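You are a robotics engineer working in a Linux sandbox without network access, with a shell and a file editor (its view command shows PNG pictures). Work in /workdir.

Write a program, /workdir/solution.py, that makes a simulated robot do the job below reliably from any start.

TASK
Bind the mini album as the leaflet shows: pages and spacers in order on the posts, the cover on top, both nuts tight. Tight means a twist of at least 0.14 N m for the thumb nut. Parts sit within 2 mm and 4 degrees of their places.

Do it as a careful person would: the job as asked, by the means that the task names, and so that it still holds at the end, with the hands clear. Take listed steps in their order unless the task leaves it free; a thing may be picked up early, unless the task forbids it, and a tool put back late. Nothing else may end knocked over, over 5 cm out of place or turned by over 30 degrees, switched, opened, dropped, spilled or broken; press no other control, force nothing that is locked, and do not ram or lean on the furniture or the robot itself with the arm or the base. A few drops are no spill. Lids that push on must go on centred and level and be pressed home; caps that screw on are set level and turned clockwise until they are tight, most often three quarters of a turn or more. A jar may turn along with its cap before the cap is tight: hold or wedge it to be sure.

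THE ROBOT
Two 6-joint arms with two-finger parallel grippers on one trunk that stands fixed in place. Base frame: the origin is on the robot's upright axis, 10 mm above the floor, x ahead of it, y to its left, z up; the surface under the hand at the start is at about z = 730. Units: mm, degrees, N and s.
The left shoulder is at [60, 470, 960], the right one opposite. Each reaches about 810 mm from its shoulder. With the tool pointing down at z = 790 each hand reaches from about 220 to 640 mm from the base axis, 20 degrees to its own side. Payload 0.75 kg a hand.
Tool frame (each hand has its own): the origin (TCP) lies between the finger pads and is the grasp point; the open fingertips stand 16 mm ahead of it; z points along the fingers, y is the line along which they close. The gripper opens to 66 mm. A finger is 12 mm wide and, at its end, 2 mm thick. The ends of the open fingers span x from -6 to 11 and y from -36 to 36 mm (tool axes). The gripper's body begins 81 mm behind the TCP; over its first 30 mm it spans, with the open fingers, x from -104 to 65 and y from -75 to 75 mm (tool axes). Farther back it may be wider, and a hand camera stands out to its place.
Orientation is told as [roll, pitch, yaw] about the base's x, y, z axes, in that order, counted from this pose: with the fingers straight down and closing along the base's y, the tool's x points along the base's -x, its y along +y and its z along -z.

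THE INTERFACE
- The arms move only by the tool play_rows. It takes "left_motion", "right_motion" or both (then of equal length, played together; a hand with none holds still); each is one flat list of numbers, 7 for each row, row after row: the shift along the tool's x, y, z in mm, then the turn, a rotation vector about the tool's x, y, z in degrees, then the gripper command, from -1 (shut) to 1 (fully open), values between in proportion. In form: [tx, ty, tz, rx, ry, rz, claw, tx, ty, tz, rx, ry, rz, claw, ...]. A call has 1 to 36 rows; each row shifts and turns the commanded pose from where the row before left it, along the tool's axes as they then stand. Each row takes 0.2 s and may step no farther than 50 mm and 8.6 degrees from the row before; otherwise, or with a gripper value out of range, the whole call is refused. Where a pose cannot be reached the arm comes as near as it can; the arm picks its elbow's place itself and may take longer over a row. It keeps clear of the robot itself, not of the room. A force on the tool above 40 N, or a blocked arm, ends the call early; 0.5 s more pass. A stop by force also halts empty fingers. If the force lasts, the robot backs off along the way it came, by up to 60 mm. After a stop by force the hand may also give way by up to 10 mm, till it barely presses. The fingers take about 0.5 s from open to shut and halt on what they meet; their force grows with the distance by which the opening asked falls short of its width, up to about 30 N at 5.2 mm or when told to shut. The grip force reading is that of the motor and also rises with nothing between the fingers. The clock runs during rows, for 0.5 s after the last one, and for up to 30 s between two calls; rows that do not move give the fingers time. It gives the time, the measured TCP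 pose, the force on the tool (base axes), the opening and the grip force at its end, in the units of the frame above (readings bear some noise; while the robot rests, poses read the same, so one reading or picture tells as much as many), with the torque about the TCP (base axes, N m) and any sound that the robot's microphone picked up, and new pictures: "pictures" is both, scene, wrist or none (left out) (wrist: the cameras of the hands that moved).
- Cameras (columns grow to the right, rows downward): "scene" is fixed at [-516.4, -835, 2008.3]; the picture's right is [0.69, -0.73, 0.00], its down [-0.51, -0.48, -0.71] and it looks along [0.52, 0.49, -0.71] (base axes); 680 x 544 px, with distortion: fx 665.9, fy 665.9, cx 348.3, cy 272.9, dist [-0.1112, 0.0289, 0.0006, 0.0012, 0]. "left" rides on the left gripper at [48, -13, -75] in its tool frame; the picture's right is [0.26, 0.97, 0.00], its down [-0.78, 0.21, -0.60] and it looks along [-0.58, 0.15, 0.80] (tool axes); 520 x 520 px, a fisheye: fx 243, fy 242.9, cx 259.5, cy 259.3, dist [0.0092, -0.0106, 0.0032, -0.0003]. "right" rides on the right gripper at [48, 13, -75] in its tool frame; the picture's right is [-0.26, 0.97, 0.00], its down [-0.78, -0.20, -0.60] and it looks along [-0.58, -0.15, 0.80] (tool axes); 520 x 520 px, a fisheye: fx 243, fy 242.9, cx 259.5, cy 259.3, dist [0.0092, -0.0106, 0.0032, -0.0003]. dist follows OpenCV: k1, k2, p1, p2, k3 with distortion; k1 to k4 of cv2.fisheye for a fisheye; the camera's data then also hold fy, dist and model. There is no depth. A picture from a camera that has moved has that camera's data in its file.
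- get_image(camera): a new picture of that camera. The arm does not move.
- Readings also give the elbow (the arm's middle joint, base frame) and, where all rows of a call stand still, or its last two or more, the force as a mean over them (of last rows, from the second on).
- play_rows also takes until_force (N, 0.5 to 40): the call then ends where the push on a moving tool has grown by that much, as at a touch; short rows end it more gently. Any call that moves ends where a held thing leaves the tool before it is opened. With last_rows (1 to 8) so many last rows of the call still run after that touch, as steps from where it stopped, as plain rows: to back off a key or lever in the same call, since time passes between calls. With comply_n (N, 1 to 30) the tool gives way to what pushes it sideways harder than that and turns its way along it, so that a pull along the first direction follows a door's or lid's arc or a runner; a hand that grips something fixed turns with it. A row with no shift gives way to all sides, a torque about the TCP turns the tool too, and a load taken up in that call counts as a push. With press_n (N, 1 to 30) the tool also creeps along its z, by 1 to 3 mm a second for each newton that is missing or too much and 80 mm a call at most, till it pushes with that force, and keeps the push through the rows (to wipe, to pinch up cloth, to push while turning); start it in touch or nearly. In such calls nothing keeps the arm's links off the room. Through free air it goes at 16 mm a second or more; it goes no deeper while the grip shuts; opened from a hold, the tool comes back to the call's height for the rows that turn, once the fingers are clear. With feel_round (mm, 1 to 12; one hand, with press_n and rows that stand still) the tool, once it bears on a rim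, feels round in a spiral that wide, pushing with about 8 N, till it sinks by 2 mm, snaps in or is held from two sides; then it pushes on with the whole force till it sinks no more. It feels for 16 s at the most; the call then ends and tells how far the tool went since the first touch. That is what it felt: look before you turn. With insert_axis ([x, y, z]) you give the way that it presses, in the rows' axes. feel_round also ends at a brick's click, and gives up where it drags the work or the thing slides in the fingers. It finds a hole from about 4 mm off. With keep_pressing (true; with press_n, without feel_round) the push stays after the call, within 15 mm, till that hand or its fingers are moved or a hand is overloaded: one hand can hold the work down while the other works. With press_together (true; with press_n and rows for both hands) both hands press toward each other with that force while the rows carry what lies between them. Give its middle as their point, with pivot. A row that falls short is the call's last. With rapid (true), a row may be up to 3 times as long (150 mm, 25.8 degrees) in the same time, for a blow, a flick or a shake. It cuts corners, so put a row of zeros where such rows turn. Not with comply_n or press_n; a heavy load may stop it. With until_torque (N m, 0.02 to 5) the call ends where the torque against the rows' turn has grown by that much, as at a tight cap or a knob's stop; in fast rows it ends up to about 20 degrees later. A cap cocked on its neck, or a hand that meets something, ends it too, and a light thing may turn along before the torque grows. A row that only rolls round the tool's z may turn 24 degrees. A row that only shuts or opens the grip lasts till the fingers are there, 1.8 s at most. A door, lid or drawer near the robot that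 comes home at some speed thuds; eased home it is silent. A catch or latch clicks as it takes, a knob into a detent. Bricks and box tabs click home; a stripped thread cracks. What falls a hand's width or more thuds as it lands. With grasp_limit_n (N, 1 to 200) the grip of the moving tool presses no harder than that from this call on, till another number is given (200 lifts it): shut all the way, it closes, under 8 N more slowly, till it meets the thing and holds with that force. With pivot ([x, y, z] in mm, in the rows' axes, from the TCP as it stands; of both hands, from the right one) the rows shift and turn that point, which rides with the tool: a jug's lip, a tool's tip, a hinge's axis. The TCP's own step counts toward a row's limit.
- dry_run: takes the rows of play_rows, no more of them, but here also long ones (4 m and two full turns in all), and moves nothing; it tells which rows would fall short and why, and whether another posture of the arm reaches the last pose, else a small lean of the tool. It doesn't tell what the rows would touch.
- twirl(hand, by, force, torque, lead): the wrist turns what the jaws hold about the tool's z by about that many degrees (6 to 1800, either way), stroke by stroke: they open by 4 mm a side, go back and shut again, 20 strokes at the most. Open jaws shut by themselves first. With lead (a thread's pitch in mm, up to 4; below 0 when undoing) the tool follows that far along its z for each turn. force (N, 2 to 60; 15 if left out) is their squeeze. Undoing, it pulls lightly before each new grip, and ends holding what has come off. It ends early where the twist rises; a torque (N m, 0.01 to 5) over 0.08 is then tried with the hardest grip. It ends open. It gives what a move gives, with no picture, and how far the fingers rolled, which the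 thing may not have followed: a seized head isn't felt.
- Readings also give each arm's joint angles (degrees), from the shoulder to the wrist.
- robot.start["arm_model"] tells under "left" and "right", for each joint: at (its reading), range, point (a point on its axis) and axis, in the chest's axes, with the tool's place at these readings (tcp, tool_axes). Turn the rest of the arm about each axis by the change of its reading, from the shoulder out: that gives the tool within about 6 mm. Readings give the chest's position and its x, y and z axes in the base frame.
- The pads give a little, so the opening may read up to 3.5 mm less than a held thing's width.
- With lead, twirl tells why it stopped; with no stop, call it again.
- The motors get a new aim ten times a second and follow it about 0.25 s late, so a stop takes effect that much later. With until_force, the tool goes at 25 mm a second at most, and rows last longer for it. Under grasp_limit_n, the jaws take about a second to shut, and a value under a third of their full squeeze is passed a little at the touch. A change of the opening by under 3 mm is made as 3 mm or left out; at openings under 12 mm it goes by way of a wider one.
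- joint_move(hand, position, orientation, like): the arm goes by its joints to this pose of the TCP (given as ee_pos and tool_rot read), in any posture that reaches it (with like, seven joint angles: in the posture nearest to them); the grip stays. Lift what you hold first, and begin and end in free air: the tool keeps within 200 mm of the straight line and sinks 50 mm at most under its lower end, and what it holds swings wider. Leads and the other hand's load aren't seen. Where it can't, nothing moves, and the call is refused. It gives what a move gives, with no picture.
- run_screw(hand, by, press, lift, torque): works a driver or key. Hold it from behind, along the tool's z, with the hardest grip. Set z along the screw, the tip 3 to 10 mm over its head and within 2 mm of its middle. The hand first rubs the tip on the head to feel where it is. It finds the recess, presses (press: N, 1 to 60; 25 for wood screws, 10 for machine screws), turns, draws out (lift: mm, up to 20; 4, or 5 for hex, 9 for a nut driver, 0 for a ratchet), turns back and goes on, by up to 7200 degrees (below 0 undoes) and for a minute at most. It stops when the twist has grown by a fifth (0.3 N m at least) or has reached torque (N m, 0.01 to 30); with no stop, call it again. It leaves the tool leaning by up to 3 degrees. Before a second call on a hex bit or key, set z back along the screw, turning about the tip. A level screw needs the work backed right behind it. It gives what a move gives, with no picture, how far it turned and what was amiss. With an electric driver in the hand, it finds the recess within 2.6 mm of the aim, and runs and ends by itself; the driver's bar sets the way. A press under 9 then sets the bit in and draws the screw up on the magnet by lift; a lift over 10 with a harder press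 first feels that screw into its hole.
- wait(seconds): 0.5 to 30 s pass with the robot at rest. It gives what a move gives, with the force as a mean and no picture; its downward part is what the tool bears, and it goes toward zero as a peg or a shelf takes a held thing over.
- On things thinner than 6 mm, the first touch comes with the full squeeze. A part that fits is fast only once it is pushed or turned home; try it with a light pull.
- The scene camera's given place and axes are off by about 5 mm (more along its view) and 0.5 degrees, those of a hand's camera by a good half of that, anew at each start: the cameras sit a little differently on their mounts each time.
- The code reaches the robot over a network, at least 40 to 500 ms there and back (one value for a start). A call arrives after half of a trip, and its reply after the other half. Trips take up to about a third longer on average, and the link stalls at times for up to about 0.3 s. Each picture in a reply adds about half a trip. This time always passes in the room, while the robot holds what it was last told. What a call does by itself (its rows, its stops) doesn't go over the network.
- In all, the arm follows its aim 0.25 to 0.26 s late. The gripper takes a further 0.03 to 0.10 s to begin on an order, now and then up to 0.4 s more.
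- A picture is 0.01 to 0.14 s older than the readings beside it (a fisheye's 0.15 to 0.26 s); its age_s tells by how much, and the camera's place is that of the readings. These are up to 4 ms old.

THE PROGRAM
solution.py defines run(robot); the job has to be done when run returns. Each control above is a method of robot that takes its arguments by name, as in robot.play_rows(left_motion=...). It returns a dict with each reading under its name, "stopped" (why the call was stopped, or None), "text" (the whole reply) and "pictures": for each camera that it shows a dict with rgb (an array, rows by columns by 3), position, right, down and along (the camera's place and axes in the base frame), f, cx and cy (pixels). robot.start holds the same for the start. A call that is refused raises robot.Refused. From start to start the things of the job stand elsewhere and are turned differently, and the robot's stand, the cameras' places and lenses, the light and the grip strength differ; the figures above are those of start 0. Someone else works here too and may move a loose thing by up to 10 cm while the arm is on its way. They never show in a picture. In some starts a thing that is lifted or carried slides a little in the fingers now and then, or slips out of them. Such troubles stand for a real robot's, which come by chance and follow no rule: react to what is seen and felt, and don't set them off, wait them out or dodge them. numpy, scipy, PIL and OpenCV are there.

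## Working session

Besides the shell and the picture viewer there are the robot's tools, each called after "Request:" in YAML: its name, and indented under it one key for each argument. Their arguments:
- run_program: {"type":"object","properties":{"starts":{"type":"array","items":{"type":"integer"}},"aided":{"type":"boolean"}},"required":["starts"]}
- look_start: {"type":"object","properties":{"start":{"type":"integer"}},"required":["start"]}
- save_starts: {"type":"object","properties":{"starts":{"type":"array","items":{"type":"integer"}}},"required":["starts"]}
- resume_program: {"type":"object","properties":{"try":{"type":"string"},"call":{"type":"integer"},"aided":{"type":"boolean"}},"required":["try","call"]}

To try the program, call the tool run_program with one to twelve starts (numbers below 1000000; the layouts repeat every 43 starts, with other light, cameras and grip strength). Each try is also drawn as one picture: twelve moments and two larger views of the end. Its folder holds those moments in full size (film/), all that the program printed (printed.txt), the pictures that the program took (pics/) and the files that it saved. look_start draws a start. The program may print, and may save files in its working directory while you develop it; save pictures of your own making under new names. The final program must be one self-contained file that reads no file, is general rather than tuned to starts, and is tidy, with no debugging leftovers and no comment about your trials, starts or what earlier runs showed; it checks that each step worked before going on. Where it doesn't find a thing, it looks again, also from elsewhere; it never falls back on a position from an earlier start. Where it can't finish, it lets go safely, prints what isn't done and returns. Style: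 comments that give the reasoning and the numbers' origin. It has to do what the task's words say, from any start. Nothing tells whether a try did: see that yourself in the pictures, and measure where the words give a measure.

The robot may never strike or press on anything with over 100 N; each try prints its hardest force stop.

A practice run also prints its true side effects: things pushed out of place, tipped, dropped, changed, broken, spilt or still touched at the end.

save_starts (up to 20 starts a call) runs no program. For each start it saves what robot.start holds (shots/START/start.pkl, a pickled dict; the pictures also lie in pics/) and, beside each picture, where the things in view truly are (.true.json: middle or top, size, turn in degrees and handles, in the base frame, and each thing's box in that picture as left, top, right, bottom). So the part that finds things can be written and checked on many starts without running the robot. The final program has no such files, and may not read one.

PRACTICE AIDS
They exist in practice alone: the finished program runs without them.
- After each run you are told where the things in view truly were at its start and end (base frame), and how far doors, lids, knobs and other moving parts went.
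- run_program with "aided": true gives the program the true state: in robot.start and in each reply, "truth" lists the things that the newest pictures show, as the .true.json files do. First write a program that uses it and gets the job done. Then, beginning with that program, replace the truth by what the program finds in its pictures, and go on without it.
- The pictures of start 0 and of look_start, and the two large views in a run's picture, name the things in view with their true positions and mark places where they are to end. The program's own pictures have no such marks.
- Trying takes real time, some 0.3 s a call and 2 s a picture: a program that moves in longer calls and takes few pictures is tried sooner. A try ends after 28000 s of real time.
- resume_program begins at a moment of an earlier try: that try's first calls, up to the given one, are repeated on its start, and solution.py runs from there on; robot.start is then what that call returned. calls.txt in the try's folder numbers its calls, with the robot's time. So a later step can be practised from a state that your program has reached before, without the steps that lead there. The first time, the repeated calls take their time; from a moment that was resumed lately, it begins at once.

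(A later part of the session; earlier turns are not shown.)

```bash
cd /workdir && cat src/f_bench.py src/g_job.py
```

```text
# ---------------------------------------------------------------- what lies where

CELL = 2.0
GRID = np.stack(np.meshgrid(np.arange(-520, 520, CELL), np.arange(-400, 420, CELL)), -1)
# The robot's deck begins behind this base x and is this high (with a margin).  The leaflet stands
# beyond this y of the mat and leans back.
DECK_X, DECK_TOP, LEAFLET_Y = 182.0, 836.0, 222.0
# Places (x toward the arm's own side, y, z) from which a hand camera overlooks the mat.
OUTLOOKS = ((200, -20, 170), (110, -90, 130), (180, 70, 140), (340, -50, 140), (40, -40, 170), (330, 80, 140))


def cells(points):
    ij = np.rint((points[..., :2] - GRID[0, 0]) / CELL).astype(np.int32)
    return np.clip(ij, 0, np.array(GRID.shape[1::-1]) - 1)


def height_at(relief, points):
    ij = cells(np.asarray(points))
    return relief[ij[..., 1], ij[..., 0]]


def widened(image, margin):
    """A map in which all that is high or marked is wider by a margin (or by one in x and one in y)."""
    size = 2 * np.ceil(np.broadcast_to(margin, 2) / CELL).astype(int) + 1
    return cv2.dilate(image, np.ones(size[::-1], np.uint8))


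def footprints(bodies, margin):
    marks = np.zeros(GRID.shape[:2], np.uint8)
    for body in bodies:
        cv2.fillConvexPoly(marks, cv2.convexHull(cells(body)), 1)
    return widened(marks, margin) > 0


@lru_cache
def hand_points(gap):
    """Points on the outside of the fingers and of the gripper's body, in the tip frame."""
    finger = [[x, gap / 2 + y, z] for z in (0, 6, 12, 20, 30, 43, 60)
              for x in (-8 - 0.2 * z, -3, 2 + 0.36 * z) for y in (0, 1 + 0.25 * z, 2 + 0.5 * z)]
    body = [[x, y, z] for x, z in ((-65, 93), (-25, 93), (25, 93), (104, 123), (104, 200), (-65, 200))
            for y in ((0, 40, 75) if abs(x) < 30 else (0, 30))]
    half = np.array(finger + body)
    return np.vstack([half, half * [1, -1, 1]])


def headroom(relief, tip, gap):
    """How far the hand could sink from a pose before it meets anything."""
    points = apply(tip, hand_points(gap))
    return (points[:, 2] - height_at(relief, points)).min()


class Bench:
    """The two arms, and all that is known of the things on the mat."""

    def __init__(self, robot):
        self.arms = [Arm(robot, hand) for hand in ("left", "right")]
        self.arms[0].other, self.arms[1].other = self.arms[::-1]
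        self.parts, self.nuts = kit_parts(), []
        self.back = self.parts[0]
        self.seats = {self.back: np.eye(4)}       # what is bound so far, and its pose on the back cover

    def calibrate(self, arm):
        """Find how the camera sits on the hand and where the mat lies; return that view."""
        arm.other.park()
        mount = None
        for x, y, z in ((380, 150, 960), (330, 220, 1000), (430, 120, 930), (400, 260, 1020)):
            arm.move(pose(x, y * arm.side, z) @ rot_z(-90 * arm.side), picture=True)
            view = arm.picture()
            if mount is None:
                mount = fit_fingers(view, arm.camera)
                if mount is None:
                    continue
                arm.camera = view.hand = arm.camera @ from_six(mount)
            fit = find_mat(view, arm.camera @ inv(arm.tip))
            if fit.least > 0.55 and fit.count > 120:
                mat = arm.tip @ inv(arm.camera) @ fit.seen
                arm.mat, view.mat = levelled(mat, mat[2, 3]), fit.seen
                arm.learn(inv(fit.seen) @ arm.camera)
                note('mat', arm.hand, fit.share, fit.least, fit.count, to_six(mat))
                return view
        raise Trouble("the mat was not found")

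    def look(self, arm):
        """A view from where the hand is.  What it holds is measured anew, then masked."""
        held = arm.held
        if held:
            if arm.gap < arm.held_gap - 5:
                raise Trouble(f"the {held.name} slipped out of the fingers")
            held.pose = arm.tip @ arm.in_hand
        view = arm.look(corners(self.parts + self.nuts))
        if held:
            arm.in_hand = held_nut(view, arm.in_hand) if held in self.nuts else held_part(view, held, arm.in_hand)
            held.pose = arm.tip @ arm.in_hand
            view = view.masked(view.mat @ held.pose, [body * 1.03 for body in held.bodies])
        return view

    def outlooks(self, near):
        """Views of the mat from one place after another, those beside the point `near` first."""
        places = [(arm, pose(-x * arm.side, y, z)) for x, y, z in OUTLOOKS for arm in self.arms]
        for arm, place in sorted(places, key=lambda p: norm(p[1][:2, 3] + [30 * p[0].side, 0] - near[:2])):
            tips = [place @ rot_z(arm.bearing(place[:3, 3]) - 15 * arm.side) @ rot_y(-lean) for lean in (10, 30)]
            yield from self.view_from(arm, tips)

    def view_from(self, arm, tips):
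        """A list with the view from the first of these poses that the hand can take, or an empty one."""
        relief = self.relief()
        for tip in tips:
            if arm.room(tip) > 0 and arm.room(raised(tip, lift_for(tip))) > 0 and headroom(relief, tip, 66) > 15:
                arm.other.park()
                arm.grip(66, 0)
                arm.travel(tip, picture=True)
                view = self.look(arm)
                return [view] if view.placed else []
        return []

    def close_views(self, point, distance, turns):
        """Views of a point from several sides, by the nearer arm."""
        arm = min(self.arms, key=lambda a: a.stretch(point))
        for turn in turns:
            yield from self.view_from(arm, [pose(*point) @ rot_z(arm.bearing(point) + share * turn * arm.side)
                                            @ rot_y(-lean) @ pose(0, 0, distance + lean / 2)
                                            for share in (1, 0.5) for lean in (0, 15, 30, 42)])

    # ---- loose things

    def locate(self, view, thing):
        """Whether a thing is seen about where it was; its pose is then refined."""
        if thing in self.nuts:
            found, score = shift_nut(view, view.mat, thing.pose, (1, 1, 0))
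            if score > 0.5:
                thing.pose = found
            return score > 0.2
        for spread in ((4, 4, 0, 0, 0, 3), (5, 5, 3, 4, 2, 4), (4, 4, 8, 12, 4, 3)):
            fit = fit_part(view, thing, view.mat @ thing.pose, spread)
            note('  locate', thing.name, fit.share, fit.least, fit.count, to_six(inv(view.mat @ thing.pose) @ fit.seen))
            if fit.share > 0.6 and fit.least > 0.5 and fit.count > 25:
                thing.pose = inv(view.mat) @ fit.seen
                return True
        return False

    def find(self, view, part):
        """Whether a loose part is seen anywhere in a view."""
        if self.locate(view, part):
            return True
        fit = find_part(view, part, [other for other in self.parts if other is not part], (0, PAD_TOP))
        note('  find', part.name, fit.share, fit.least, fit.count, to_six(inv(view.mat) @ fit.seen))
        if fit.share > 0.7 and fit.least > 0.55 and fit.count > 35:
            part.pose = inv(view.mat) @ fit.seen
            return True
        return False

    def search(self, part, views=()):
        """Look for a part in the views at hand, then from over its last place, then from elsewhere."""
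        point = part.pose[:3, 3]
        for view in chain(views, self.close_views(point, 100, [-20]), self.outlooks(point)):
            if self.find(view, part):
                return
        raise Trouble(f"the {part.name} was not found")

    def search_nuts(self, views=(), near=(0, 100)):
        """Find the loose nuts anew.  Glare can hide one in a view, so the views' scores add up."""
        self.nuts, scores, sure = self.nuts_on, {}, []
        covered = self.parts[-1] in self.seats                  # then a nut may have been dropped on the album
        hidden = corners(self.nuts) + (self.tabs if covered else corners(self.parts))
        ground, wooden = self.relief(self.nuts + self.parts * (not covered)), self.risers + corners(self.parts)
        for view in chain(views, self.outlooks(np.array(near))):
            for middle, score in nut_spots(view.masked(view.mat, hidden), ground, wooden):
                nut = next((nut for nut in scores if norm((nut.middle - middle)[:2]) < 16), None) or Nut(middle)
                if score > scores.get(nut, 0):
                    nut.set(middle, UP)
                scores[nut] = scores.get(nut, 0) + score - 0.2
            sure = [nut for nut in sorted(scores, key=scores.get, reverse=True) if scores[nut] > 0.45]
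            if len(self.nuts + sure) >= 2:
                break
        self.nuts += sure
        note('  nuts', [(nut.middle, round(scores.get(nut, 0), 2)) for nut in self.nuts])

    def examine(self, nut):
        """Find how a loose nut lies: it may be tilted, on its side or upside down."""
        views = list(self.close_views(nut.middle, 50, (45, -60, -10)))
        middle, axis, score = fit_nut(views, nut.middle) if len(views) > 1 else (None, None, 0)
        note('  examine', len(views), middle, axis, score)
        if score < 0.55 or any(norm((other.middle - middle)[:2]) < 14 for other in self.nuts if other is not nut):
            self.nuts.remove(nut)
            raise Trouble("a nut is not where it was")
        if abs(axis[2]) > 0.97:                         # the fit is good to some 8 degrees
            axis = UP * np.sign(axis[2])
            around = height_at(self.relief([nut]), middle + box((-3, -3, 0), (3, 3, 0))) + NUT_TOP / 2
            middle[2] = around[abs(around - middle[2]).argmin()]
        nut.set(middle, axis)

    # ---- the album

    @property
    def layers(self):
        """The back cover and what is on its posts."""
        return [part for part in self.parts if part in self.seats]

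    @property
    def nuts_on(self):
        return [nut for nut in self.nuts if nut in self.seats]

    @property
    def tabs(self):
        return [apply(part.pose, part.bodies[1]) for part in self.parts if part.tab is not None]

    def set_album(self, back):
        back = levelled(back, self.back.pose[2, 3])
        for thing, seat in self.seats.items():
            thing.pose = back @ seat

    def locate_album(self, view, anywhere=False):
        """Whether the album is seen.  Its top layer has play, so the posts have the last word."""
        top = self.layers[-1]
        seat, guess = self.seats[top], view.mat @ top.pose
        for spread in [(4, 4, 0, 0, 0, 3), (7, 7, 1.5, 1.5, 1, 6)] + [None] * anywhere:
            if not spread:
                loose = [part for part in self.parts if part not in self.seats]
                guess = find_part(view, top, loose, [top.pose[2, 3]]).seen
            nuts = [apply(self.seats[nut], nut.bodies[0]) for nut in self.nuts_on]
            fit = fit_part(view.masked(guess @ inv(seat), nuts), top, guess, spread or (2, 2, 1, 1, 1, 1))
            if fit.share > 0.6 and fit.least > 0.4 and fit.count > 20:
                break
        else:
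            note('  album not seen', fit.share, fit.least, fit.count)
            return False
        seen = fit.seen @ inv(seat)
        if not self.nuts_on:
            seen = Fit(view, seen, post_outlines(inv(seen)[:3, 3], seat[2, 3] + THICK),
                       (0.3, 0.3, 0.01, 0.01, 0.01, 0.25), np.array([0, HOLE_Y, 0]), (2.5, 2, 1.5)).seen
        note('  album', fit.share, fit.least, to_six(inv(view.mat @ self.back.pose) @ seen))
        self.set_album(inv(view.mat) @ seen)
        return True

    def search_album(self):
        """Look for the album and return the view that shows it."""
        point = self.layers[-1].pose[:3, 3]
        for view in chain(self.close_views(point, 70, (-30, 10)), self.outlooks(point)):
            if self.locate_album(view, anywhere=True):
                return view
        raise Trouble("the album was not found")

    # ---- free room

    @property
    def risers(self):
        """Boxes round the blocks on which the kit's layers lie."""
        return [apply(part.slot, box((*-part.half * [0.8, 1], 0), (*part.half * [0.8, 1], 0)))
                for part in self.parts[1:]]

    def relief(self, without=()):
        """A map of the heights of all that stands on and round the mat."""
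        relief = np.full(GRID.shape[:2], -MAT_THICK, np.float32)
        bodies = [box((*-MAT_HALF, 0), (*MAT_HALF, 0)),
                  box((*PAD_MIDDLE - PAD_HALF, 0), (*PAD_MIDDLE + PAD_HALF, PAD_TOP))]
        bodies += self.risers + corners(thing for thing in self.parts + self.nuts if thing not in without)
        for body in sorted(bodies, key=lambda b: b[:, 2].max()):
            cv2.fillConvexPoly(relief, cv2.convexHull(cells(body)), float(body[:, 2].max()))
        beyond = GRID[..., 1] - LEAFLET_Y
        relief[beyond > 0] = 40 + 2.5 * beyond[beyond > 0]
        base = np.mean([inv(arm.from_base(np.eye(4))) for arm in self.arms], 0)
        relief[GRID @ base[0, :2] + base[0, 3] < DECK_X] = DECK_TOP - base[2, 3]
        return relief

    def free_places(self, half, margin, without):
        """Level places for a thing of this half size, with a margin for the fingers."""
        relief, ground = self.relief(without), self.relief(self.parts + self.nuts)
        ground[footprints(self.risers, 2)] = -1
        free = (widened(relief, np.add(half, margin)) < ground + 1) & (ground >= 0)
        free &= -widened(-ground, np.add(half, 8)) > ground - 1
        free &= widened(relief, 80) < 60                         # the hand's body needs room beside the deck
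        return np.dstack([GRID, ground])[::2, ::2][free[::2, ::2]]


# ---------------------------------------------------------------- taking and putting down

PAD_X = -2.7                       # the pads' middle lies this far to the camera's side of the hand's axis
NUT_WIDTH = 19.5
DROP = 6.0                         # fingertips that reach below a thing keep it this far off the floor
EASY_STRETCH = 545.0               # from the shoulder; the upright hand reaches 595


class Grasp:
    """A way to hold a thing.

    tip: the tip's pose in the thing's frame; width: what the fingers close on; near: how well the
    hand has to be placed; give: how much higher it may stay where the floor is in the way;
    way_in: from how far behind and above it comes.
    """

    def __init__(self, tip, width, cost, near=1.5, give=0.0, way_in=(0, 12)):
        self.tip, self.width, self.cost, self.near, self.give, self.way_in = tip, width, cost, near, give, way_in
        self.gap = min(width + 16, 66)

    def at(self, place, ground, drop=0.0):
        """The tip's pose with the thing at a place, or as much as `drop` above it."""
        tip = place @ self.tip
        return raised(tip, np.clip(-headroom(ground, tip, self.gap), 0, max(self.give, drop)))

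    def before(self, tip):
        back, up = self.way_in
        return pose(*-back * unit(tip[:2, 0]), up) @ tip


def edge_grasps(part):
    """Grasps across a part's middle, where a push on both posts is balanced.

    Leaning adds reach.  Sideways it lifts one fingertip, so the other needs room below the part.
    """
    tab = 7.0 * (part.tab == 0)
    return [Grasp(pose(0, -tab / 2, -2.5 - abs(tip) / 4) @ rot_z(flip) @ rot_x(tip) @ rot_y(-lean) @ pose(-PAD_X),
                  part.width + tab, lean + 4 * abs(tip), near=1.5 - tab / 14, give=3.5 + lean / 10 - abs(tip) / 4)
            for flip in (0, 180) for lean in (0, 8, 16, 24, 30) for tip in (0, -3.5, 3.5, -7, 7)]


def tab_grasps(part):
    """Grasps on the ends of a page's tab.  The hand can lean back, so it reaches much farther."""
    if part.tab is None:
        return []
    return [Grasp(pose(part.tab, -25.5, 1) @ rot_z(90) @ rot_y(-lean) @ pose(-2), 40.0, lean, near=1.2,
                  give=2.0, way_in=(10, 8))
            for lean in (30, 36, 42, 48)]


def nut_grasps():
    """Grasps on a nut's head from all round it, and on its two ends for one that lies beside a wall."""
    pads = pose(-PAD_X, 0, -4.5)
    return ([Grasp(pose(z=8.5) @ rot_z(turn) @ rot_y(-lean) @ pads, NUT_WIDTH, min(abs(lean), 45) / 2,
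                   give=2.5, way_in=(0, 18))
             for turn in range(0, 360, 10) for lean in range(-160, 161, 5)]
            + [Grasp(pose(z=NUT_TOP / 2) @ rot_z(turn) @ rot_x(way) @ pads, NUT_TOP, 90, give=2.5, way_in=(0, 18))
               for turn in range(0, 360, 5) for way in (90, -90)])


def turning_grasps():
    """Grasps with a nut on the hand's axis, or as near to it as the pads safely hold it."""
    return [Grasp(rot_z(turn) @ pose(1, 0, 3), NUT_WIDTH, 0, near=1.0, way_in=(0, 17)) for turn in range(0, 360, 20)]


class Handler(Bench):
    """Picking things up and putting them down."""

    def effort(self, arm, tip, gap, relief):
        """The cost of a pose of the hand: infinite if out of reach or in collision."""
        if tilt_of(tip) > 56 or headroom(relief, tip, gap) < -0.5:
            return np.inf
        room = min(arm.room(tip), arm.room(raised(tip, lift_for(tip))) + 2)
        if room < 0:
            return np.inf
        cramped = max(0, -headroom(relief, tip, gap + 8))
        askew = 60 * abs(tip[2, 1]) + 2 * max(0, tilt_of(tip) - 42)
        return max(0, 15 - room) + abs(arm.joints_for(tip)[5]) / 20 + 2 * min(cramped, 10) + askew

    def plan(self, thing, grasps, goals, arms=None, without=()):
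        """The best (arm, grasp, goal) to take a thing somewhere, or None.

        goals(arm, grasp) gives pairs of a cost and a pose of the thing, the cheapest first.
        """
        relief, ground = self.relief([thing, *without]), self.relief(self.parts + self.nuts)
        picks = [(grasp.cost + self.effort(arm, grasp.at(thing.pose, relief), grasp.gap, relief), arm, grasp)
                 for grasp in grasps for arm in arms or self.arms]
        least, best = np.inf, None
        for cost, arm, grasp in sorted(picks, key=lambda pick: pick[0]):
            for extra, goal in goals(arm, grasp) if cost < least else ():
                if cost + extra >= least:
                    break
                total = cost + extra + self.effort(arm, grasp.at(goal, ground, DROP), grasp.gap, relief)
                if total < least:
                    least, best = total, (arm, grasp, goal)
        note('  plan', thing.name, least, best and (best[0].hand, to_six(thing.pose @ best[1].tip), to_six(best[2])))
        return best

    def pick(self, arm, thing, grasp):
        """Take a thing, looking at it twice on the way in case it has been moved."""
        arm.other.park()
        arm.grip(grasp.gap, 0)
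        arm.travel(raised(grasp.before(thing.pose @ grasp.tip), 35), picture=True)
        for last in (False, True):
            if not self.locate(self.look(arm), thing):
                raise Trouble(f"the {thing.name} is not where it was")
            relief = self.relief([thing])
            tip = grasp.at(thing.pose, relief)
            if not last:
                arm.move(grasp.before(tip), step=15, picture=True)
        arm.settle(grasp.before(tip), grasp.near, above=4)
        if grasp.give and headroom(relief, tip, grasp.gap) < 0.5:      # it lies flat: the fingertips have to touch
            arm.move(raised(tip, -1.5), step=5, free=False)
        else:
            arm.move(tip, step=5)
        arm.settle(tip, grasp.near + 0.7, 2)
        note('  at', to_six(inv(tip) @ arm.tip))
        self.close(arm, thing, grasp.width, picture=True)
        arm.held, arm.held_gap, arm.taken_at = thing, arm.gap, arm.tip
        arm.in_hand = inv(arm.tip) @ thing.pose
        self.look(arm)
        arm.move(raised(arm.tip, 25), step=12)

    def close(self, arm, thing, width, **options):
        arm.grip(0, 4, **options)
        if not width - 4 < arm.gap < width + 2:              # the pads give by up to 3.5 mm
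            raise Trouble(f"the fingers did not close on the {thing.name} ({arm.gap} mm)")

    def release(self, arm, by=12):
        """Open the fingers and lift the hand clear."""
        if arm.held:
            arm.held.pose, arm.held = arm.tip @ arm.in_hand, None
        arm.grip(arm.gap + by)
        arm.move(raised(arm.tip, 15), raised(arm.tip, max(30, lift_for(arm.tip))), step=15, picture=True)

    def put(self, arm, place):
        """Lay the held thing down."""
        thing = arm.held
        arm.travel(raised(place, 25) @ inv(arm.in_hand), picture=True)
        self.look(arm)
        tip = place @ inv(arm.in_hand)
        tip = raised(tip, np.clip(-headroom(self.relief([thing]), tip, arm.gap), 0, DROP))
        arm.move(tip, step=8, free=False)
        arm.settle(tip, 5, 2)
        self.release(arm)
        if thing in self.parts:
            thing.pose = levelled(thing.pose, place[2, 3])
            self.search(thing, [self.look(arm)])

    def handy_places(self, arm, without, half=(NUT_R, NUT_R), margin=16):
        """Some free places with their costs, those that an arm reaches best first."""
        places = self.free_places(half, margin, without)
        costs = np.maximum(arm.stretch(places) - EASY_STRETCH, 0) * 2 + abs(arm.stretch(places) - 450) / 10
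        costs += np.maximum(abs(places[:, :2]) + half + 30 - MAT_HALF, 0).sum(1) / 2        # away from the rim
        chosen = []
        while len(chosen) < 50 and np.isfinite(costs).any():
            k = costs.argmin()
            chosen.append((costs[k], pose(*places[k])))
            costs[norm(places - places[k], axis=1) < 25] = np.inf
        return chosen

    def carry(self, thing, plan):
        if not plan:
            raise Trouble(f"the {thing.name} is out of reach")
        arm, grasp, place = plan
        self.pick(arm, thing, grasp)
        self.put(arm, place)

    def relay(self, part):
        """Bring a part that no hand can take straight to its place nearer, or make room for that."""
        def plan(without):
            places = {arm: self.handy_places(arm, [part, *without], part.half + [0, 5], (4, 8)) for arm in self.arms}
            return self.plan(part, edge_grasps(part) + tab_grasps(part), lambda arm, _: places[arm], without=without)

        direct = plan([])
        roomy = direct or plan(self.nuts)
        if roomy is direct:
            self.carry(part, direct)
        else:
            self.make_room(part, roomy[2][:3, 3])

    def make_room(self, part, place):
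        """Move the nut that is most in the way of a part's place, if possible off the mat's free middle."""
        def clearance(point):
            return (abs(point - place)[:2] - part.half).max()

        nut = min(self.nuts, key=lambda n: clearance(n.middle))
        arm = min(self.arms, key=lambda a: a.stretch(nut.middle))
        self.examine(nut)
        places = [(cost + 30 * (abs(spot[:2, 3] - [0, -50]) < (130, 60)).all(), spot)
                  for cost, spot in self.handy_places(arm, [nut]) if clearance(spot[:3, 3]) > 48]
        self.shift(nut, sorted(places, key=lambda p: p[0]))

    def shift(self, nut, places):
        """Move a nut to one of some places, and stand it as near to upright as the hand can lean."""
        def goals(arm, grasp):
            stands = min((rot_y(-lean) @ inv(grasp.tip) for lean in sorted(range(-40, 46, 5), key=abs)),
                         key=lambda m: round(tilt_of(m)))
            amiss = tilt_of(stands)                         # let go within 20 degrees, it rights itself
            for cost, place in places:
                for turn in (0, -35, 35, -70, 70):
                    goal = rot_z(arm.bearing(place[:3, 3]) + turn) @ stands
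                    goal[:3, 3] = place[:3, 3] + UP * nut_height(amiss) - goal[:3, 2] * NUT_TOP / 2
                    yield cost + np.interp(amiss, (0, 20, 21, 100, 180), (0, 60, 160, 180, 500)), goal

        self.carry(nut, self.plan(nut, nut_grasps(), goals))
```

```bash
cd /workdir && cat src/h_bind.py src/i_run.py src/z_dev.py
```

```text
# ---------------------------------------------------------------- binding

# A nut drops 4.7 mm onto its post, then takes six turns of 0.75 mm down to the cover.
STACK_TOP, NUT_ENTRY, PITCH = 21.5, 4.7, 0.75
# The twist reading holds up to 0.04 N m of the wrist's own friction, and 0.14 N m are asked for.
TWIST = 0.26
HOLD = 9.0                         # N on the album; that twist pushes its far end aside with 2 N


class Binder(Handler):
    """The steps of the job."""

    def survey(self):
        views = [self.calibrate(arm) for arm in self.arms]
        for part in self.parts[::-1]:
            self.search(part, views if part.pose[0, 3] < 0 else views[::-1])
        self.search_nuts(views)

    def lay_back_cover(self):
        """Bring the back cover to where both hands can work upright over it, moving nuts out of the way."""
        back, margin = self.back, (20, 24)

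        def cost(places):
            stretch = np.max([arm.stretch(places) for arm in self.arms], 0)
            return np.maximum(stretch, 0.8 * EASY_STRETCH + 0.2 * stretch) + np.maximum(-118 - places[..., 1], 0)

        def best(without):
            places = self.free_places(back.half, margin, without)
            return places[cost(places).argmin()] if len(places) else np.array([0, 1e3, 0])

        for _ in range(6):
            site, ideal = best([back]), best([back] + self.nuts)
            note('site', site, cost(site), ideal, cost(ideal), cost(back.pose[:3, 3]), to_six(back.pose))
            if norm(back.pose[:3, 3] - site) < 12 and tilt_of(back.pose) < 1.5 and abs(yaw_of(back.pose)) < 8:
                back.pose = levelled(back.pose, site[2])
                return
            if cost(site) > max(cost(ideal) + 5, EASY_STRETCH + 10):
                self.make_room(back, ideal)
                continue
            plan = self.plan(back, edge_grasps(back), lambda *_: [(0, pose(*site))])
            if plan:
                self.carry(back, plan)
            else:
                self.relay(back)
        raise Trouble("the back cover does not lie well")

    def work_down(self, arm, depth):
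        """Sink the hand by `depth`, dithering wherever it sticks.  Returns whether it got there.

        The arm gives 0.5 N for each mm that it is held back.  At some 8 N a page is levered out of
        the fingers, so the aim never runs more than 7 mm ahead.
        """
        aim = arm.tip[2, 3]
        goal, sizes = aim - depth, [0.7, 0.9, 1.2, 1.5]
        while arm.tip[2, 3] > goal:
            lower = max(arm.tip[2, 3] - 7, min(goal - 1.5, aim - 2))
            if lower < aim - 1.5:
                arm.sink(aim - lower)
                aim = lower
            elif sizes:
                arm.dither(sizes.pop(0))
            else:
                return False
            note('   down', len(sizes), aim - goal, arm.tip[2, 3] - goal)
        return True

    def thread(self, arm, seat, holes, aside, entry):
        """Get the held thing's holes onto the posts, by more than `entry` mm.

        A layer hides the posts when over them, so they are measured from `aside`.  The holes catch
        from 1 mm off, which is about the arm's scatter; dithering under a light push does the rest.
        """
        def tip(height):
            return self.back.pose @ levelled(seat, POST_TOP + height) @ inv(arm.in_hand)

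        def heights():
            return apply(inv(self.back.pose) @ arm.tip @ arm.in_hand, holes)[:, 2] - POST_TOP

        taken = arm.in_hand
        for _ in range(5):
            arm.travel(pose(*self.back.pose[:3, :3] @ aside) @ tip(24), picture=True)
            if not self.locate_album(self.look(arm)):
                raise Trouble("the album is not where it was")
            arm.move(tip(22), tip(13), step=20, picture=True)
            self.look(arm)
            if arm.held in self.nuts and norm((arm.in_hand - taken)[:3, 3]) > 2.5:    # then it may be askew, too
                raise Trouble("the nut slid in the fingers")
            arm.move(tip(3), step=5)
            arm.settle(tip(2), 1.5, 2, apply(arm.in_hand, holes), above=4)
            note('  hover', to_six(inv(tip(0) @ arm.in_hand) @ arm.tip @ arm.in_hand))
            self.work_down(arm, heights().mean() + 3.7)
            self.look(arm)
            note(' peck', heights(), to_six(inv(tip(0) @ arm.in_hand) @ arm.held.pose))
            if heights().max() < -entry:
                self.set_album(pose(*(arm.held.pose - self.back.pose @ seat)[:3, 3]) @ self.back.pose)
                return
            arm.move(raised(arm.tip, 10 - heights().min()), step=6)
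        raise Trouble(f"the {arm.held.name} did not go onto its place")

    def seat_for(self, part):
        return pose(0, HOLE_Y - part.hole_y, THICK * self.parts.index(part))

    def on_posts(self, part):
        holes = apply(inv(self.back.pose) @ part.pose, part.holes)
        return norm((holes - self.back.holes)[:, :2], axis=1).max() < 8 and holes[:, 2].max() < POST_TOP - 1

    def add_layer(self, part):
        """Put a layer on the posts and see that it lies flat on the one before."""
        seat = self.seat_for(part)
        if not self.on_posts(part):
            self.bring_layer(part, seat)
        for _ in range(3):
            miss = to_six(inv(self.back.pose @ seat) @ part.pose)
            note('LAYER', part.name, miss)
            if not self.on_posts(part) or miss[2] < -2:
                break
            self.set_album(part.pose @ inv(seat))
            if miss[2] < 1.7 and abs(miss[3]) * part.width < 150 and abs(miss[4]) < 1.2:
                self.seats[part] = seat
                self.set_album(self.back.pose)
                return
            self.press_layer(part, seat)
        raise Trouble(f"the {part.name} does not sit on the posts")

    def bring_layer(self, part, seat):
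        for _ in range(5):
            ways = (0,) if part.hole_y else (0, 180)            # a spacer fits both ways round
            goals = [(0, self.back.pose @ levelled(seat, POST_TOP + 8) @ rot_z(way)) for way in ways]
            plan = self.plan(part, edge_grasps(part), lambda *_: goals)
            if plan:
                break
            self.relay(part)
        else:
            raise Trouble(f"the {part.name} is out of reach")
        arm, grasp, goal = plan
        self.pick(arm, part, grasp)
        if goal is not goals[0][1]:
            arm.in_hand = arm.in_hand @ rot_z(180)
        self.thread(arm, seat, part.holes, (-30 * arm.side, 20 + part.width, 0), 2.0)
        lowest = np.vstack([apply(part.pose, part.bodies[0]), apply(arm.tip, hand_points(arm.gap))])[:, 2].min()
        self.work_down(arm, lowest - (self.back.pose @ seat)[2, 3] - 1.5)
        self.set_album(arm.tip @ arm.in_hand @ inv(seat))
        note('  low', to_six(inv(self.back.pose @ seat) @ arm.tip @ arm.in_hand))
        self.release(arm, 7 if part.width < 20 else 10)         # beside a spacer, a photo is in the way
        self.measure_layer(arm, part, seat)

    def measure_layer(self, arm, part, seat):
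        """Find how a layer lies that has just been let go."""
        part.pose, view = self.back.pose @ seat, self.look(arm)
        fit = Fit(view, view.mat @ part.pose, part.shape, (3, 3, 3, 3, 3, 3))
        if fit.share > 0.75:
            part.pose = inv(view.mat) @ fit.seen
        else:
            self.search(part, [view])

    def press_layer(self, part, seat):
        """Push a layer that hangs on the posts down, with the shut fingertips between its holes."""
        spot = apply(part.pose, (0, part.hole_y, THICK))
        arm = min(self.arms, key=lambda a: a.stretch(spot))
        tip = pose(*spot) @ rot_z(yaw_of(self.back.pose) + 90 - 90 * arm.side) @ pose(-PAD_X)
        arm.other.park()
        arm.grip(0, 0)
        arm.travel(raised(tip, 25), picture=True)
        self.look(arm)
        arm.move(raised(tip, 3), step=6)
        self.work_down(arm, arm.tip[2, 3] - (self.back.pose @ seat)[2, 3] - THICK - 0.8)
        arm.move(raised(arm.tip, 20), step=10)
        self.release(arm, 60)
        self.measure_layer(arm, part, seat)

    # ---- the nuts

    def nut_on(self, arm):
        """The nut on the post at this arm's end, if there is one."""
        return next((nut for nut in self.nuts_on if self.seats[nut][0, 3] * arm.side < 0), None)

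    def fetch_nut(self, arm):
        """Get a nut upright into this hand; leave the other hand the one that is nearer to it."""
        loose = [nut for nut in self.nuts if nut not in self.seats]
        if not loose:
            raise Trouble("a nut was not found")
        nut = min(loose, key=lambda n: arm.stretch(n.middle) - arm.other.stretch(n.middle))
        for _ in range(7):
            self.examine(nut)
            plan = tilt_of(nut.pose) < 1 and self.plan(nut, turning_grasps(), lambda *_: [(0, nut.pose)], [arm])
            if plan:
                self.pick(arm, nut, plan[1])
                return nut
            self.shift(nut, self.handy_places(arm, [nut]))
        raise Trouble("a nut could not be stood upright within reach")

    def add_nut(self, arm):
        """Put a nut on the post at this arm's end and screw it tight while the other hand holds the album."""
        other, nut = arm.other, self.nut_on(arm)
        if nut and nut.tight:
            return
        if not nut:
            nut = self.fetch_nut(arm)
            seat = (pose(-HOLE_X * arm.side, HOLE_Y, POST_TOP - NUT_ENTRY)
                    @ rot_z(90 - 90 * arm.side + yaw_of(arm.in_hand)))
            self.thread(arm, seat, [(0, 0, 0)], (0, 0, 0), 3.3)
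            self.seats[nut], arm.held = seat, None
            arm.sink(-4)                                       # takes the push off
        else:
            arm.other.park()
            arm.grip(NUT_WIDTH + 16, 0)
            arm.travel(pose(*nut.middle + UP * 30) @ rot_z(arm.bearing(nut.middle)))
        self.steady(other, nut)
        self.screw(arm, nut)
        self.release(arm)
        other.move(raised(other.tip, 35), step=12)
        other.park()

    def steady(self, arm, nut):
        """Press on the album's end, leaning out of the circle that the other hand sweeps."""
        spot, relief = self.back.pose @ pose(-66 * arm.side, -7, STACK_TOP), self.relief()

        def cost(tip):
            clearance = norm((apply(tip, hand_points(0)) - nut.middle)[hand_points(0)[:, 2] > 90, :2], axis=1).min()
            return self.effort(arm, raised(tip, 2), 0, relief) + 3 * max(0, 135 - clearance) + tilt_of(tip) / 2

        tip = min((spot @ rot_z(90 - (90 - turn) * arm.side) @ rot_y(-lean) @ pose(7.8)
                   for turn in range(-45, 31, 5) for lean in (42, 45, 48, 51)), key=cost)
        note('steady', cost(tip), to_six(tip))
        arm.grip(0, 0)
        arm.travel(pose(*-60 * unit(tip[:2, 0]), 70) @ tip, raised(tip, 25), picture=True)
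        self.look(arm)
        arm.move(raised(tip, 3), step=8)
        arm.sink(arm.tip[2, 3] - tip[2, 3] + 1)
        arm.press(HOLD / 2)
        arm.press(HOLD)
        note('  pressed', to_six(inv(tip) @ arm.tip), arm.reply[arm.hand + '_ft_force'])
        if arm.tip[2, 3] < tip[2, 3] - 5:
            raise Trouble("the album was not under the hand that should hold it")

    def regrasp(self, arm, nut, rolled, offset):
        """Open, turn the hand back to `rolled`, centre it on the nut by a picture, and shut."""
        arm.grip(NUT_WIDTH + 15, 0)
        arm.roll(rolled - arm.rolled, wait=2, picture=True)
        for _ in range(3):
            self.set_album(self.back.pose)
            view = self.look(arm)
            leeway, post = 4 if self.locate_album(view) else 7, nut.middle
            if not self.locate(view, nut) or norm(nut.middle - post) > leeway:
                raise Trouble("the nut is not on its post")
            self.set_album(pose(*nut.middle - post) @ self.back.pose)
            holder = apply(inv(self.back.pose) @ arm.other.tip, (-7.8, 0, 0))
            note('  holder', holder, yaw_of(self.back.pose))
            if (abs(holder[:2]) > self.back.half - 1).any():
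                raise Trouble("the album slid from under the hand that holds it")
            tip = pose(*nut.pose[:3, 3]) @ rot_z(yaw_of(arm.tip)) @ pose(offset, 0, 2.5)
            high = arm.tip[2, 3] - tip[2, 3]
            if high > 20:
                arm.move(raised(tip, 16), step=8, picture=True)
                continue
            if high < -3 or arm.tip[2, 3] < self.back.pose[2, 3] + STACK_TOP + 1.5:
                arm.move(raised(tip, 6), tip, step=4)
            elif high > 4:
                arm.move(tip, step=4)
            note('  regrasp', to_six(inv(tip) @ arm.tip))
            arm.settle(tip, 1.3, 3)
            note('         ', to_six(inv(tip) @ arm.tip))
            if apart(arm.tip, tip) < 2:
                break
        self.close(arm, nut, NUT_WIDTH)

    def screw(self, arm, nut):
        """Run a nut down in strokes of 290 degrees till the twist rises, then tighten it."""
        for _ in range(14):
            if arm.claw > -1:
                self.regrasp(arm, nut, -145, 1.0)
            start = arm.rolled
            arm.roll(145 - start, until_torque=0.1)
            seat = self.seats[nut]
            seat[2, 3] = max(STACK_TOP, seat[2, 3] - PITCH * (arm.rolled - start) / 360)
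            note(' stroke', arm.rolled - start, seat[2, 3], arm.twist, arm.gap)
            if (arm.reply["stopped"] or arm.twist > 0.12) and self.tighten(arm, nut):
                seat[2, 3], nut.tight = STACK_TOP, True
                return
            arm.grip(NUT_WIDTH + 15, 0)
        raise Trouble("a nut does not get tight")

    def tighten(self, arm, nut):
        """Turn a seated nut on in small steps, held in the middle of the pads.  Returns whether it is tight."""
        arm.other.press(HOLD)                                  # the stop on torque has taken its push off
        for wanted in TWIST - np.array([0, 0, 0.03, 0.05]):    # a weak grip slips before it gives the full twist
            self.regrasp(arm, nut, -60, -PAD_X)
            twists = [0, 0]
            while len(twists) < 12 and arm.gap > NUT_WIDTH - 2.8:      # any narrower, it is leaving the pads
                arm.roll(5)
                twists.append(arm.twist)
                if np.median(twists[-3:]) >= wanted:
                    note('   twist', twists[2:], arm.gap, 'ok')
                    return True
            note('   twist', twists[2:], arm.gap)
            if np.median(twists[-5:]) < 0.08:                  # not seated yet
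                break
        return False


# ---------------------------------------------------------------- the whole job

ATTEMPTS = 4                       # troubles in a row, with nothing gained, before giving up


class Job(Binder):
    """The steps in their order, taken up again after a trouble."""

    def undone(self):
        nuts = 2 - sum(nut.tight for nut in self.nuts_on)
        return ([f"the {part.name} is not on the posts" for part in self.parts if part not in self.seats]
                + [f"{nuts} of the 2 nuts not tight"] * (nuts > 0))

    def work(self):
        if len(self.layers) == 1 and not self.on_posts(self.parts[1]):
            self.lay_back_cover()
        for part in self.parts:
            if part not in self.seats:
                self.add_layer(part)
        for arm in self.arms:
            self.add_nut(arm)
        self.check_album()

    def check_album(self):
        """See the album, and each nut that should be on it."""
        views = [self.search_album()]
        for nut in self.nuts_on:
            place = nut.pose
            if not any(self.locate(view, nut) and apart(nut.pose, place) < 4
                       for view in chain(views, self.close_views(nut.middle, 50, (45, -45)))):
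                del self.seats[nut]
                raise Trouble("a nut is not on its post")

    def let_go(self):
        """Free both hands and lift them.  What is still held goes back to where it was taken."""
        for arm in self.arms:
            if arm.held and arm.gap < 2:
                lost, arm.held = arm.held, None
                lost.pose = levelled(lost.pose, height_at(self.relief([lost]), lost.pose[:3, 3]))
            if not arm.held:
                if arm.claw < -0.9 and arm.gap > 2:
                    arm.grip(arm.gap + 12)
                if lift_for(arm.tip) > 1:
                    arm.move(raised(arm.tip, lift_for(arm.tip)), step=15)
        for arm in self.arms:
            if arm.held:
                arm.other.park()
                try:
                    arm.travel(raised(arm.taken_at, 25), step=25)
                    arm.move(raised(arm.taken_at, 2), step=8, free=False)
                finally:
                    self.release(arm)

    def recover(self):
        """Look anew for what the next step needs."""
        self.let_go()
        if len(self.layers) == 1:
            self.search(self.back)
        else:
            self.check_album()
        if len(self.layers) < len(self.parts):
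            self.search(self.parts[len(self.layers)])
        if len(self.nuts) < 2:
            self.search_nuts()


def run(robot):
    job, surveyed, attempts, trouble = Job(robot), False, 0, None
    while attempts < ATTEMPTS:
        before = job.undone()
        try:
            if surveyed:
                job.recover()
            else:
                job.survey()
            surveyed = True
            job.work()
            trouble = None
            break
        except (Trouble, robot.Refused) as error:
            note('TROUBLE', error, [f.name for f in traceback.extract_tb(error.__traceback__)])
            trouble, attempts = error, attempts + 1 if job.undone() == before else 1
            print(f"Trying again: {error}.")
    try:
        job.let_go()
        for arm in job.arms:
            arm.park()
    except (Trouble, robot.Refused) as error:
        print(f"The hands could not be drawn back: {error}.")
    if trouble:
        print("Not done:", "; ".join(job.undone() + [str(trouble)]) + ".")
    else:
        print("The album is bound and both nuts are tight.")


# ======== DEV OVERLAY
import pickle, sys, time, traceback
np.set_printoptions(suppress=True, precision=2, linewidth=220)
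VIEWS, CALLS, NOTES = [], [], []
def note(*a):
    NOTES.append(f"[c{len(CALLS)} v{len(VIEWS)-1}] " + " ".join(f"{x:.2f}" if isinstance(x, (float, np.floating)) else str(x) for x in a))
class Spy:
    def __init__(s, r): s._r = r; s.start = r.start; s.Refused = r.Refused; s.last = r.start
    def __getattr__(s, n):
        f = getattr(s._r, n)
        def g(**k):
            r = f(**k); s.last = r
            CALLS.append((n, k, {a: b for a, b in r.items() if a != 'pictures'}))
            odd = [x for x in r if not x.startswith(('left_', 'right_', 'chest', 'left joints', 'right joints')) and x not in ('time', 'stopped', 'text', 'pictures', 'truth', 'taken')]
            if r.get('stopped') or odd: note('   !!', n, r.get('stopped'), {x: r[x] for x in odd})
            return r
        return g
_picture = Arm.picture
def picture(self):
    v = _picture(self); f = sys._getframe(1); st = []
    while f and f.f_code.co_name != 'run': st.append(f.f_code.co_name); f = f.f_back
    v.info = dict(hand=self.hand, call=len(CALLS), stack=st[::-1], q=self.q.copy(), guess=self.tip, truth=getattr(self.robot, 'last', {}).get('truth'))
    v.fits = []
    if len(VIEWS) > 12: VIEWS[-12] = slim(VIEWS[-12])
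    VIEWS.append(v); return v
Arm.picture = picture
_fit = Fit.__init__
def fit_init(self, view, seen, shape, *a, **k):
    _fit(self, view, seen, shape, *a, **k)
    if hasattr(view, 'fits') and hasattr(self, 'trace'): view.fits.append(dict(px=self.trace.pixels.astype(np.float32), found=self.found, share=self.share, seen=self.seen, mat=shape is MAT_SHAPE))
Fit.__init__ = fit_init
def slim(v):
    if isinstance(v, dict): return v
    return dict(v.info, lens=v.lens, gap=v.gap, cam=v.hand, mat=v.mat, fits=v.fits, placed=getattr(v, 'placed', None))
SNAPS = {}
def snap(s):
    things = s.parts + s.nuts
    SNAPS[len(CALLS)] = pickle.dumps(dict(
        arms=[{k: (things.index(v) if k == 'held' and v is not None else v) for k, v in a.__dict__.items() if k not in ('robot', 'reply')} for a in s.arms],
        things=[{k: v for k, v in t.__dict__.items() if k not in ('shape', 'bodies', 'views')} for t in things],
        seats={things.index(t): v for t, v in s.seats.items()}))
def restore(s, blob):
    d = pickle.loads(blob); s.nuts = [Nut(np.zeros(3)) for _ in d['things'][7:]]; things = s.parts + s.nuts
    for t, x in zip(things, d['things']): t.__dict__.update(x)
    for a, x in zip(s.arms, d['arms']): a.__dict__.update(x); a.held = None if a.held is None else things[a.held]
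    s.seats = {things[k]: v for k, v in d['seats'].items()}
    return s
def snapped(name):
    f = getattr(Binder, name, None)
    def g(s, *a, **k):
        snap(s); note('#', name); r = f(s, *a, **k); snap(s); return r
    if f: setattr(Binder, name, g)
for _n in ('lay_back_cover', 'add_layer', 'add_nut', 'screw', 'tighten', 'thread'): snapped(_n)
_run = run
def run(robot):
    t = time.process_time()
    try: _run(Spy(robot))
    except BaseException: note(traceback.format_exc()); print(traceback.format_exc()[-600:])
    finally:
        note('cpu', time.process_time() - t)
        open('notes.txt', 'w').write('\n'.join(NOTES) + '\n')
        pickle.dump(dict(views=[slim(v) for v in VIEWS], calls=CALLS, snaps=SNAPS), open('log.pkl', 'wb'))
```

Request:
run_program:
  starts: [5,6,11,4]

```text
start 5: the program ran to its end; ended at 18 s after 6 calls; force stops 0; side effects: none; picture: runs/037_start5/film.png
truly, at the start (base frame, mm): album back cover middle [465.0, -78.0, 772.0], turned -93.0 degrees; album page middle [502.0, -285.0, 760.0], turned -93.0 degrees; spacer strip middle [354.0, 132.0, 759.0], turned -93.0 degrees; album page middle [430.0, 129.0, 760.0], turned -93.0 degrees; spacer strip middle [336.0, -277.0, 759.0], turned -93.0 degrees; album page middle [520.0, 125.0, 759.0], turned -93.0 degrees; album front cover middle [416.0, -281.0, 759.0], turned -93.0 degrees; thumb nut middle [325.0, -49.0, 756.0], turned -64.0 degrees; thumb nut middle [606.0, 89.0, 747.0], turned 178.0 degrees; album project board middle [405.0, -75.0, 749.0], turned -93.0 degrees
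truly, at the end (base frame, mm): album back cover middle [465.0, -78.0, 772.0], turned -93.0 degrees; album page middle [502.0, -285.0, 760.0], turned -93.0 degrees; spacer strip middle [354.0, 132.0, 759.0], turned -93.0 degrees; album page middle [430.0, 129.0, 760.0], turned -93.0 degrees; spacer strip middle [336.0, -277.0, 759.0], turned -93.0 degrees; album page middle [520.0, 125.0, 759.0], turned -93.0 degrees; album front cover middle [416.0, -281.0, 759.0], turned -93.0 degrees; thumb nut middle [325.0, -49.0, 756.0], turned -64.0 degrees; thumb nut middle [606.0, 89.0, 747.0], turned 178.0 degrees; album project board middle [405.0, -75.0, 749.0], turned -93.0 degrees; album leaflet middle [723.0, -89.0, 873.0], turned -103.0 degrees
^^^^^^^^^^^^^^^^^^^^^^^^^^^^^^^^^^^^^^^^^^^^^^^^^^^^^^^^^^^^^^^^^^^^^^^^^^^^^^^^^^^^^^^^^^^^^^^^^^^^^^^^^^^^^^^^^^^^^^^^^^^^^^^^^^^^^^^^^^^^^^^^
        things=[{k: v for k, v in t.__dict__.items() if k not in ('shape', 'bodies', 'views')} for t in things],
        ^^^^^^^^^^^^^^^^^^^^^^^^^^^^^^^^^^^^^^^^^^^^^^^^^^^^^^^^^^^^^^^^^^^^^^^^^^^^^^^^^^^^^^^^^^^^^^^^^^^^^^^^
        seats={things.index(t): v for t, v in s.seats.items()}))
        ^^^^^^^^^^^^^^^^^^^^^^^^^^^^^^^^^^^^^^^^^^^^^^^^^^^^^^^^
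_pickle.PicklingError: Can't pickle <class '<run_path>.Arm'>: import of module '<run_path>' failed

start 6: the program ran to its end; ended at 13 s after 4 calls; force stops 0; side effects: none; picture: runs/037_start6/film.png
truly, at the start (base frame, mm): album back cover middle [442.0, 90.0, 766.0], turned -98.0 degrees; album page middle [458.0, -120.0, 754.0], turned -98.0 degrees; spacer strip middle [353.0, 310.0, 752.0], turned -98.0 degrees; album page middle [428.0, 299.0, 754.0], turned -98.0 degrees; spacer strip middle [293.0, -96.0, 752.0], turned -98.0 degrees; album page middle [517.0, 286.0, 752.0], turned -98.0 degrees; album front cover middle [372.0, -107.0, 752.0], turned -98.0 degrees; thumb nut middle [525.0, -58.0, 750.0], turned 98.0 degrees; thumb nut middle [588.0, 277.0, 743.0], turned -79.0 degrees; album project board middle [382.0, 98.0, 742.0], turned -98.0 degrees; album leaflet middle [727.0, 5.0, 867.0], turned -104.0 degrees
truly, at the end (base frame, mm): album back cover middle [442.0, 90.0, 766.0], turned -98.0 degrees; album page middle [458.0, -120.0, 754.0], turned -98.0 degrees; spacer strip middle [353.0, 310.0, 752.0], turned -98.0 degrees; album page middle [428.0, 299.0, 754.0], turned -98.0 degrees; spacer strip middle [293.0, -96.0, 752.0], turned -98.0 degrees; album page middle [517.0, 286.0, 752.0], turned -98.0 degrees; album front cover middle [372.0, -107.0, 752.0], turned -98.0 degrees; thumb nut middle [525.0, -58.0, 750.0], turned 98.0 degrees; thumb nut middle [588.0, 277.0, 743.0], turned -79.0 degrees; album project board middle [382.0, 98.0, 742.0], turned -98.0 degrees; tree layer middle [422.0, -499.0, 793.0], turned -98.0 degrees; album leaflet middle [727.0, 5.0, 867.0], turned -104.0 degrees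; scalloped mount middle [469.0, -506.0, 793.0], turned -98.0 degrees; battery light bar middle [376.0, -492.0, 751.0], turned -98.0 degrees; grass layer middle [519.0, -513.0, 793.0], turned -98.0 degrees
^^^^^^^^^^^^^^^^^^^^^^^^^^^^^^^^^^^^^^^^^^^^^^^^^^^^^^^^^^^^^^^^^^^^^^^^^^^^^^^^^^^^^^^^^^^^^^^^^^^^^^^^^^^^^^^^^^^^^^^^^^^^^^^^^^^^^^^^^^^^^^^^
        things=[{k: v for k, v in t.__dict__.items() if k not in ('shape', 'bodies', 'views')} for t in things],
        ^^^^^^^^^^^^^^^^^^^^^^^^^^^^^^^^^^^^^^^^^^^^^^^^^^^^^^^^^^^^^^^^^^^^^^^^^^^^^^^^^^^^^^^^^^^^^^^^^^^^^^^^
        seats={things.index(t): v for t, v in s.seats.items()}))
        ^^^^^^^^^^^^^^^^^^^^^^^^^^^^^^^^^^^^^^^^^^^^^^^^^^^^^^^^
_pickle.PicklingError: Can't pickle <class '<run_path>.Arm'>: import of module '<run_path>' failed

start 11: the program ran to its end; ended at 13 s after 4 calls; force stops 0; side effects: none; picture: runs/037_start11/film.png
truly, at the start (base frame, mm): album back cover middle [282.0, 180.0, 764.0], turned 116.0 degrees; album page middle [559.0, -2.0, 760.0], turned -76.0 degrees; spacer strip middle [299.0, 356.0, 759.0], turned -76.0 degrees; album page middle [373.0, 374.0, 760.0], turned -76.0 degrees; spacer strip middle [397.0, -42.0, 759.0], turned -76.0 degrees; album page middle [460.0, 396.0, 759.0], turned -76.0 degrees; album front cover middle [475.0, -23.0, 759.0], turned -76.0 degrees; thumb nut middle [564.0, 319.0, 747.0], turned 94.0 degrees; thumb nut middle [315.0, -49.0, 756.0], turned 50.0 degrees; album project board middle [406.0, 171.0, 749.0], turned -76.0 degrees; album leaflet middle [743.0, 128.0, 873.0], turned -75.0 degrees
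truly, at the end (base frame, mm): album back cover middle [282.0, 180.0, 764.0], turned 116.0 degrees; album page middle [559.0, -2.0, 760.0], turned -76.0 degrees; spacer strip middle [299.0, 356.0, 759.0], turned -76.0 degrees; album page middle [373.0, 374.0, 760.0], turned -76.0 degrees; spacer strip middle [397.0, -42.0, 759.0], turned -76.0 degrees; album page middle [460.0, 396.0, 759.0], turned -76.0 degrees; album front cover middle [475.0, -23.0, 759.0], turned -76.0 degrees; thumb nut middle [564.0, 319.0, 747.0], turned 94.0 degrees; thumb nut middle [315.0, -49.0, 756.0], turned 50.0 degrees; album project board middle [406.0, 171.0, 749.0], turned -76.0 degrees; battery light bar middle [623.0, -378.0, 757.0], turned -76.0 degrees; tree layer middle [669.0, -367.0, 799.0], turned -76.0 degrees; scalloped mount middle [715.0, -355.0, 799.0], turned -76.0 degrees
^^^^^^^^^^^^^^^^^^^^^^^^^^^^^^^^^^^^^^^^^^^^^^^^^^^^^^^^^^^^^^^^^^^^^^^^^^^^^^^^^^^^^^^^^^^^^^^^^^^^^^^^^^^^^^^^^^^^^^^^^^^^^^^^^^^^^^^^^^^^^^^^
        things=[{k: v for k, v in t.__dict__.items() if k not in ('shape', 'bodies', 'views')} for t in things],
        ^^^^^^^^^^^^^^^^^^^^^^^^^^^^^^^^^^^^^^^^^^^^^^^^^^^^^^^^^^^^^^^^^^^^^^^^^^^^^^^^^^^^^^^^^^^^^^^^^^^^^^^^
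        seats={things.index(t): v for t, v in s.seats.items()}))
        ^^^^^^^^^^^^^^^^^^^^^^^^^^^^^^^^^^^^^^^^^^^^^^^^^^^^^^^^
_pickle.PicklingError: Can't pickle <class '<run_path>.Arm'>: import of module '<run_path>' failed

start 4: the program ran to its end; ended at 12 s after 4 calls; force stops 0; side effects: none; picture: runs/037_start4/film.png
truly, at the start (base frame, mm): album back cover middle [488.0, 20.0, 764.0], turned -76.0 degrees; album page middle [585.0, -167.0, 752.0], turned -76.0 degrees; spacer strip middle [321.0, 188.0, 750.0], turned -76.0 degrees; album page middle [395.0, 207.0, 752.0], turned -76.0 degrees; spacer strip middle [423.0, -209.0, 750.0], turned -76.0 degrees; album page middle [482.0, 230.0, 750.0], turned -76.0 degrees; album front cover middle [501.0, -189.0, 750.0], turned -76.0 degrees; thumb nut middle [316.0, -126.0, 747.0], turned -164.0 degrees; thumb nut middle [339.0, -160.0, 747.0], turned 20.0 degrees; album project board middle [430.0, 5.0, 740.0], turned -76.0 degrees
truly, at the end (base frame, mm): album back cover middle [488.0, 20.0, 764.0], turned -76.0 degrees; album page middle [585.0, -167.0, 752.0], turned -76.0 degrees; spacer strip middle [321.0, 188.0, 750.0], turned -76.0 degrees; album page middle [395.0, 207.0, 752.0], turned -76.0 degrees; spacer strip middle [423.0, -209.0, 750.0], turned -76.0 degrees; album page middle [482.0, 230.0, 750.0], turned -76.0 degrees; album front cover middle [501.0, -189.0, 750.0], turned -76.0 degrees; thumb nut middle [316.0, -126.0, 747.0], turned -164.0 degrees; thumb nut middle [339.0, -160.0, 747.0], turned 20.0 degrees; album project board middle [430.0, 5.0, 740.0], turned -76.0 degrees
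^^^^^^^^^^^^^^^^^^^^^^^^^^^^^^^^^^^^^^^^^^^^^^^^^^^^^^^^^^^^^^^^^^^^^^^^^^^^^^^^^^^^^^^^^^^^^^^^^^^^^^^^^^^^^^^^^^^^^^^^^^^^^^^^^^^^^^^^^^^^^^^^
        things=[{k: v for k, v in t.__dict__.items() if k not in ('shape', 'bodies', 'views')} for t in things],
        ^^^^^^^^^^^^^^^^^^^^^^^^^^^^^^^^^^^^^^^^^^^^^^^^^^^^^^^^^^^^^^^^^^^^^^^^^^^^^^^^^^^^^^^^^^^^^^^^^^^^^^^^
        seats={things.index(t): v for t, v in s.seats.items()}))
        ^^^^^^^^^^^^^^^^^^^^^^^^^^^^^^^^^^^^^^^^^^^^^^^^^^^^^^^^
_pickle.PicklingError: Can't pickle <class '<run_path>.Arm'>: import of module '<run_path>' failed
```

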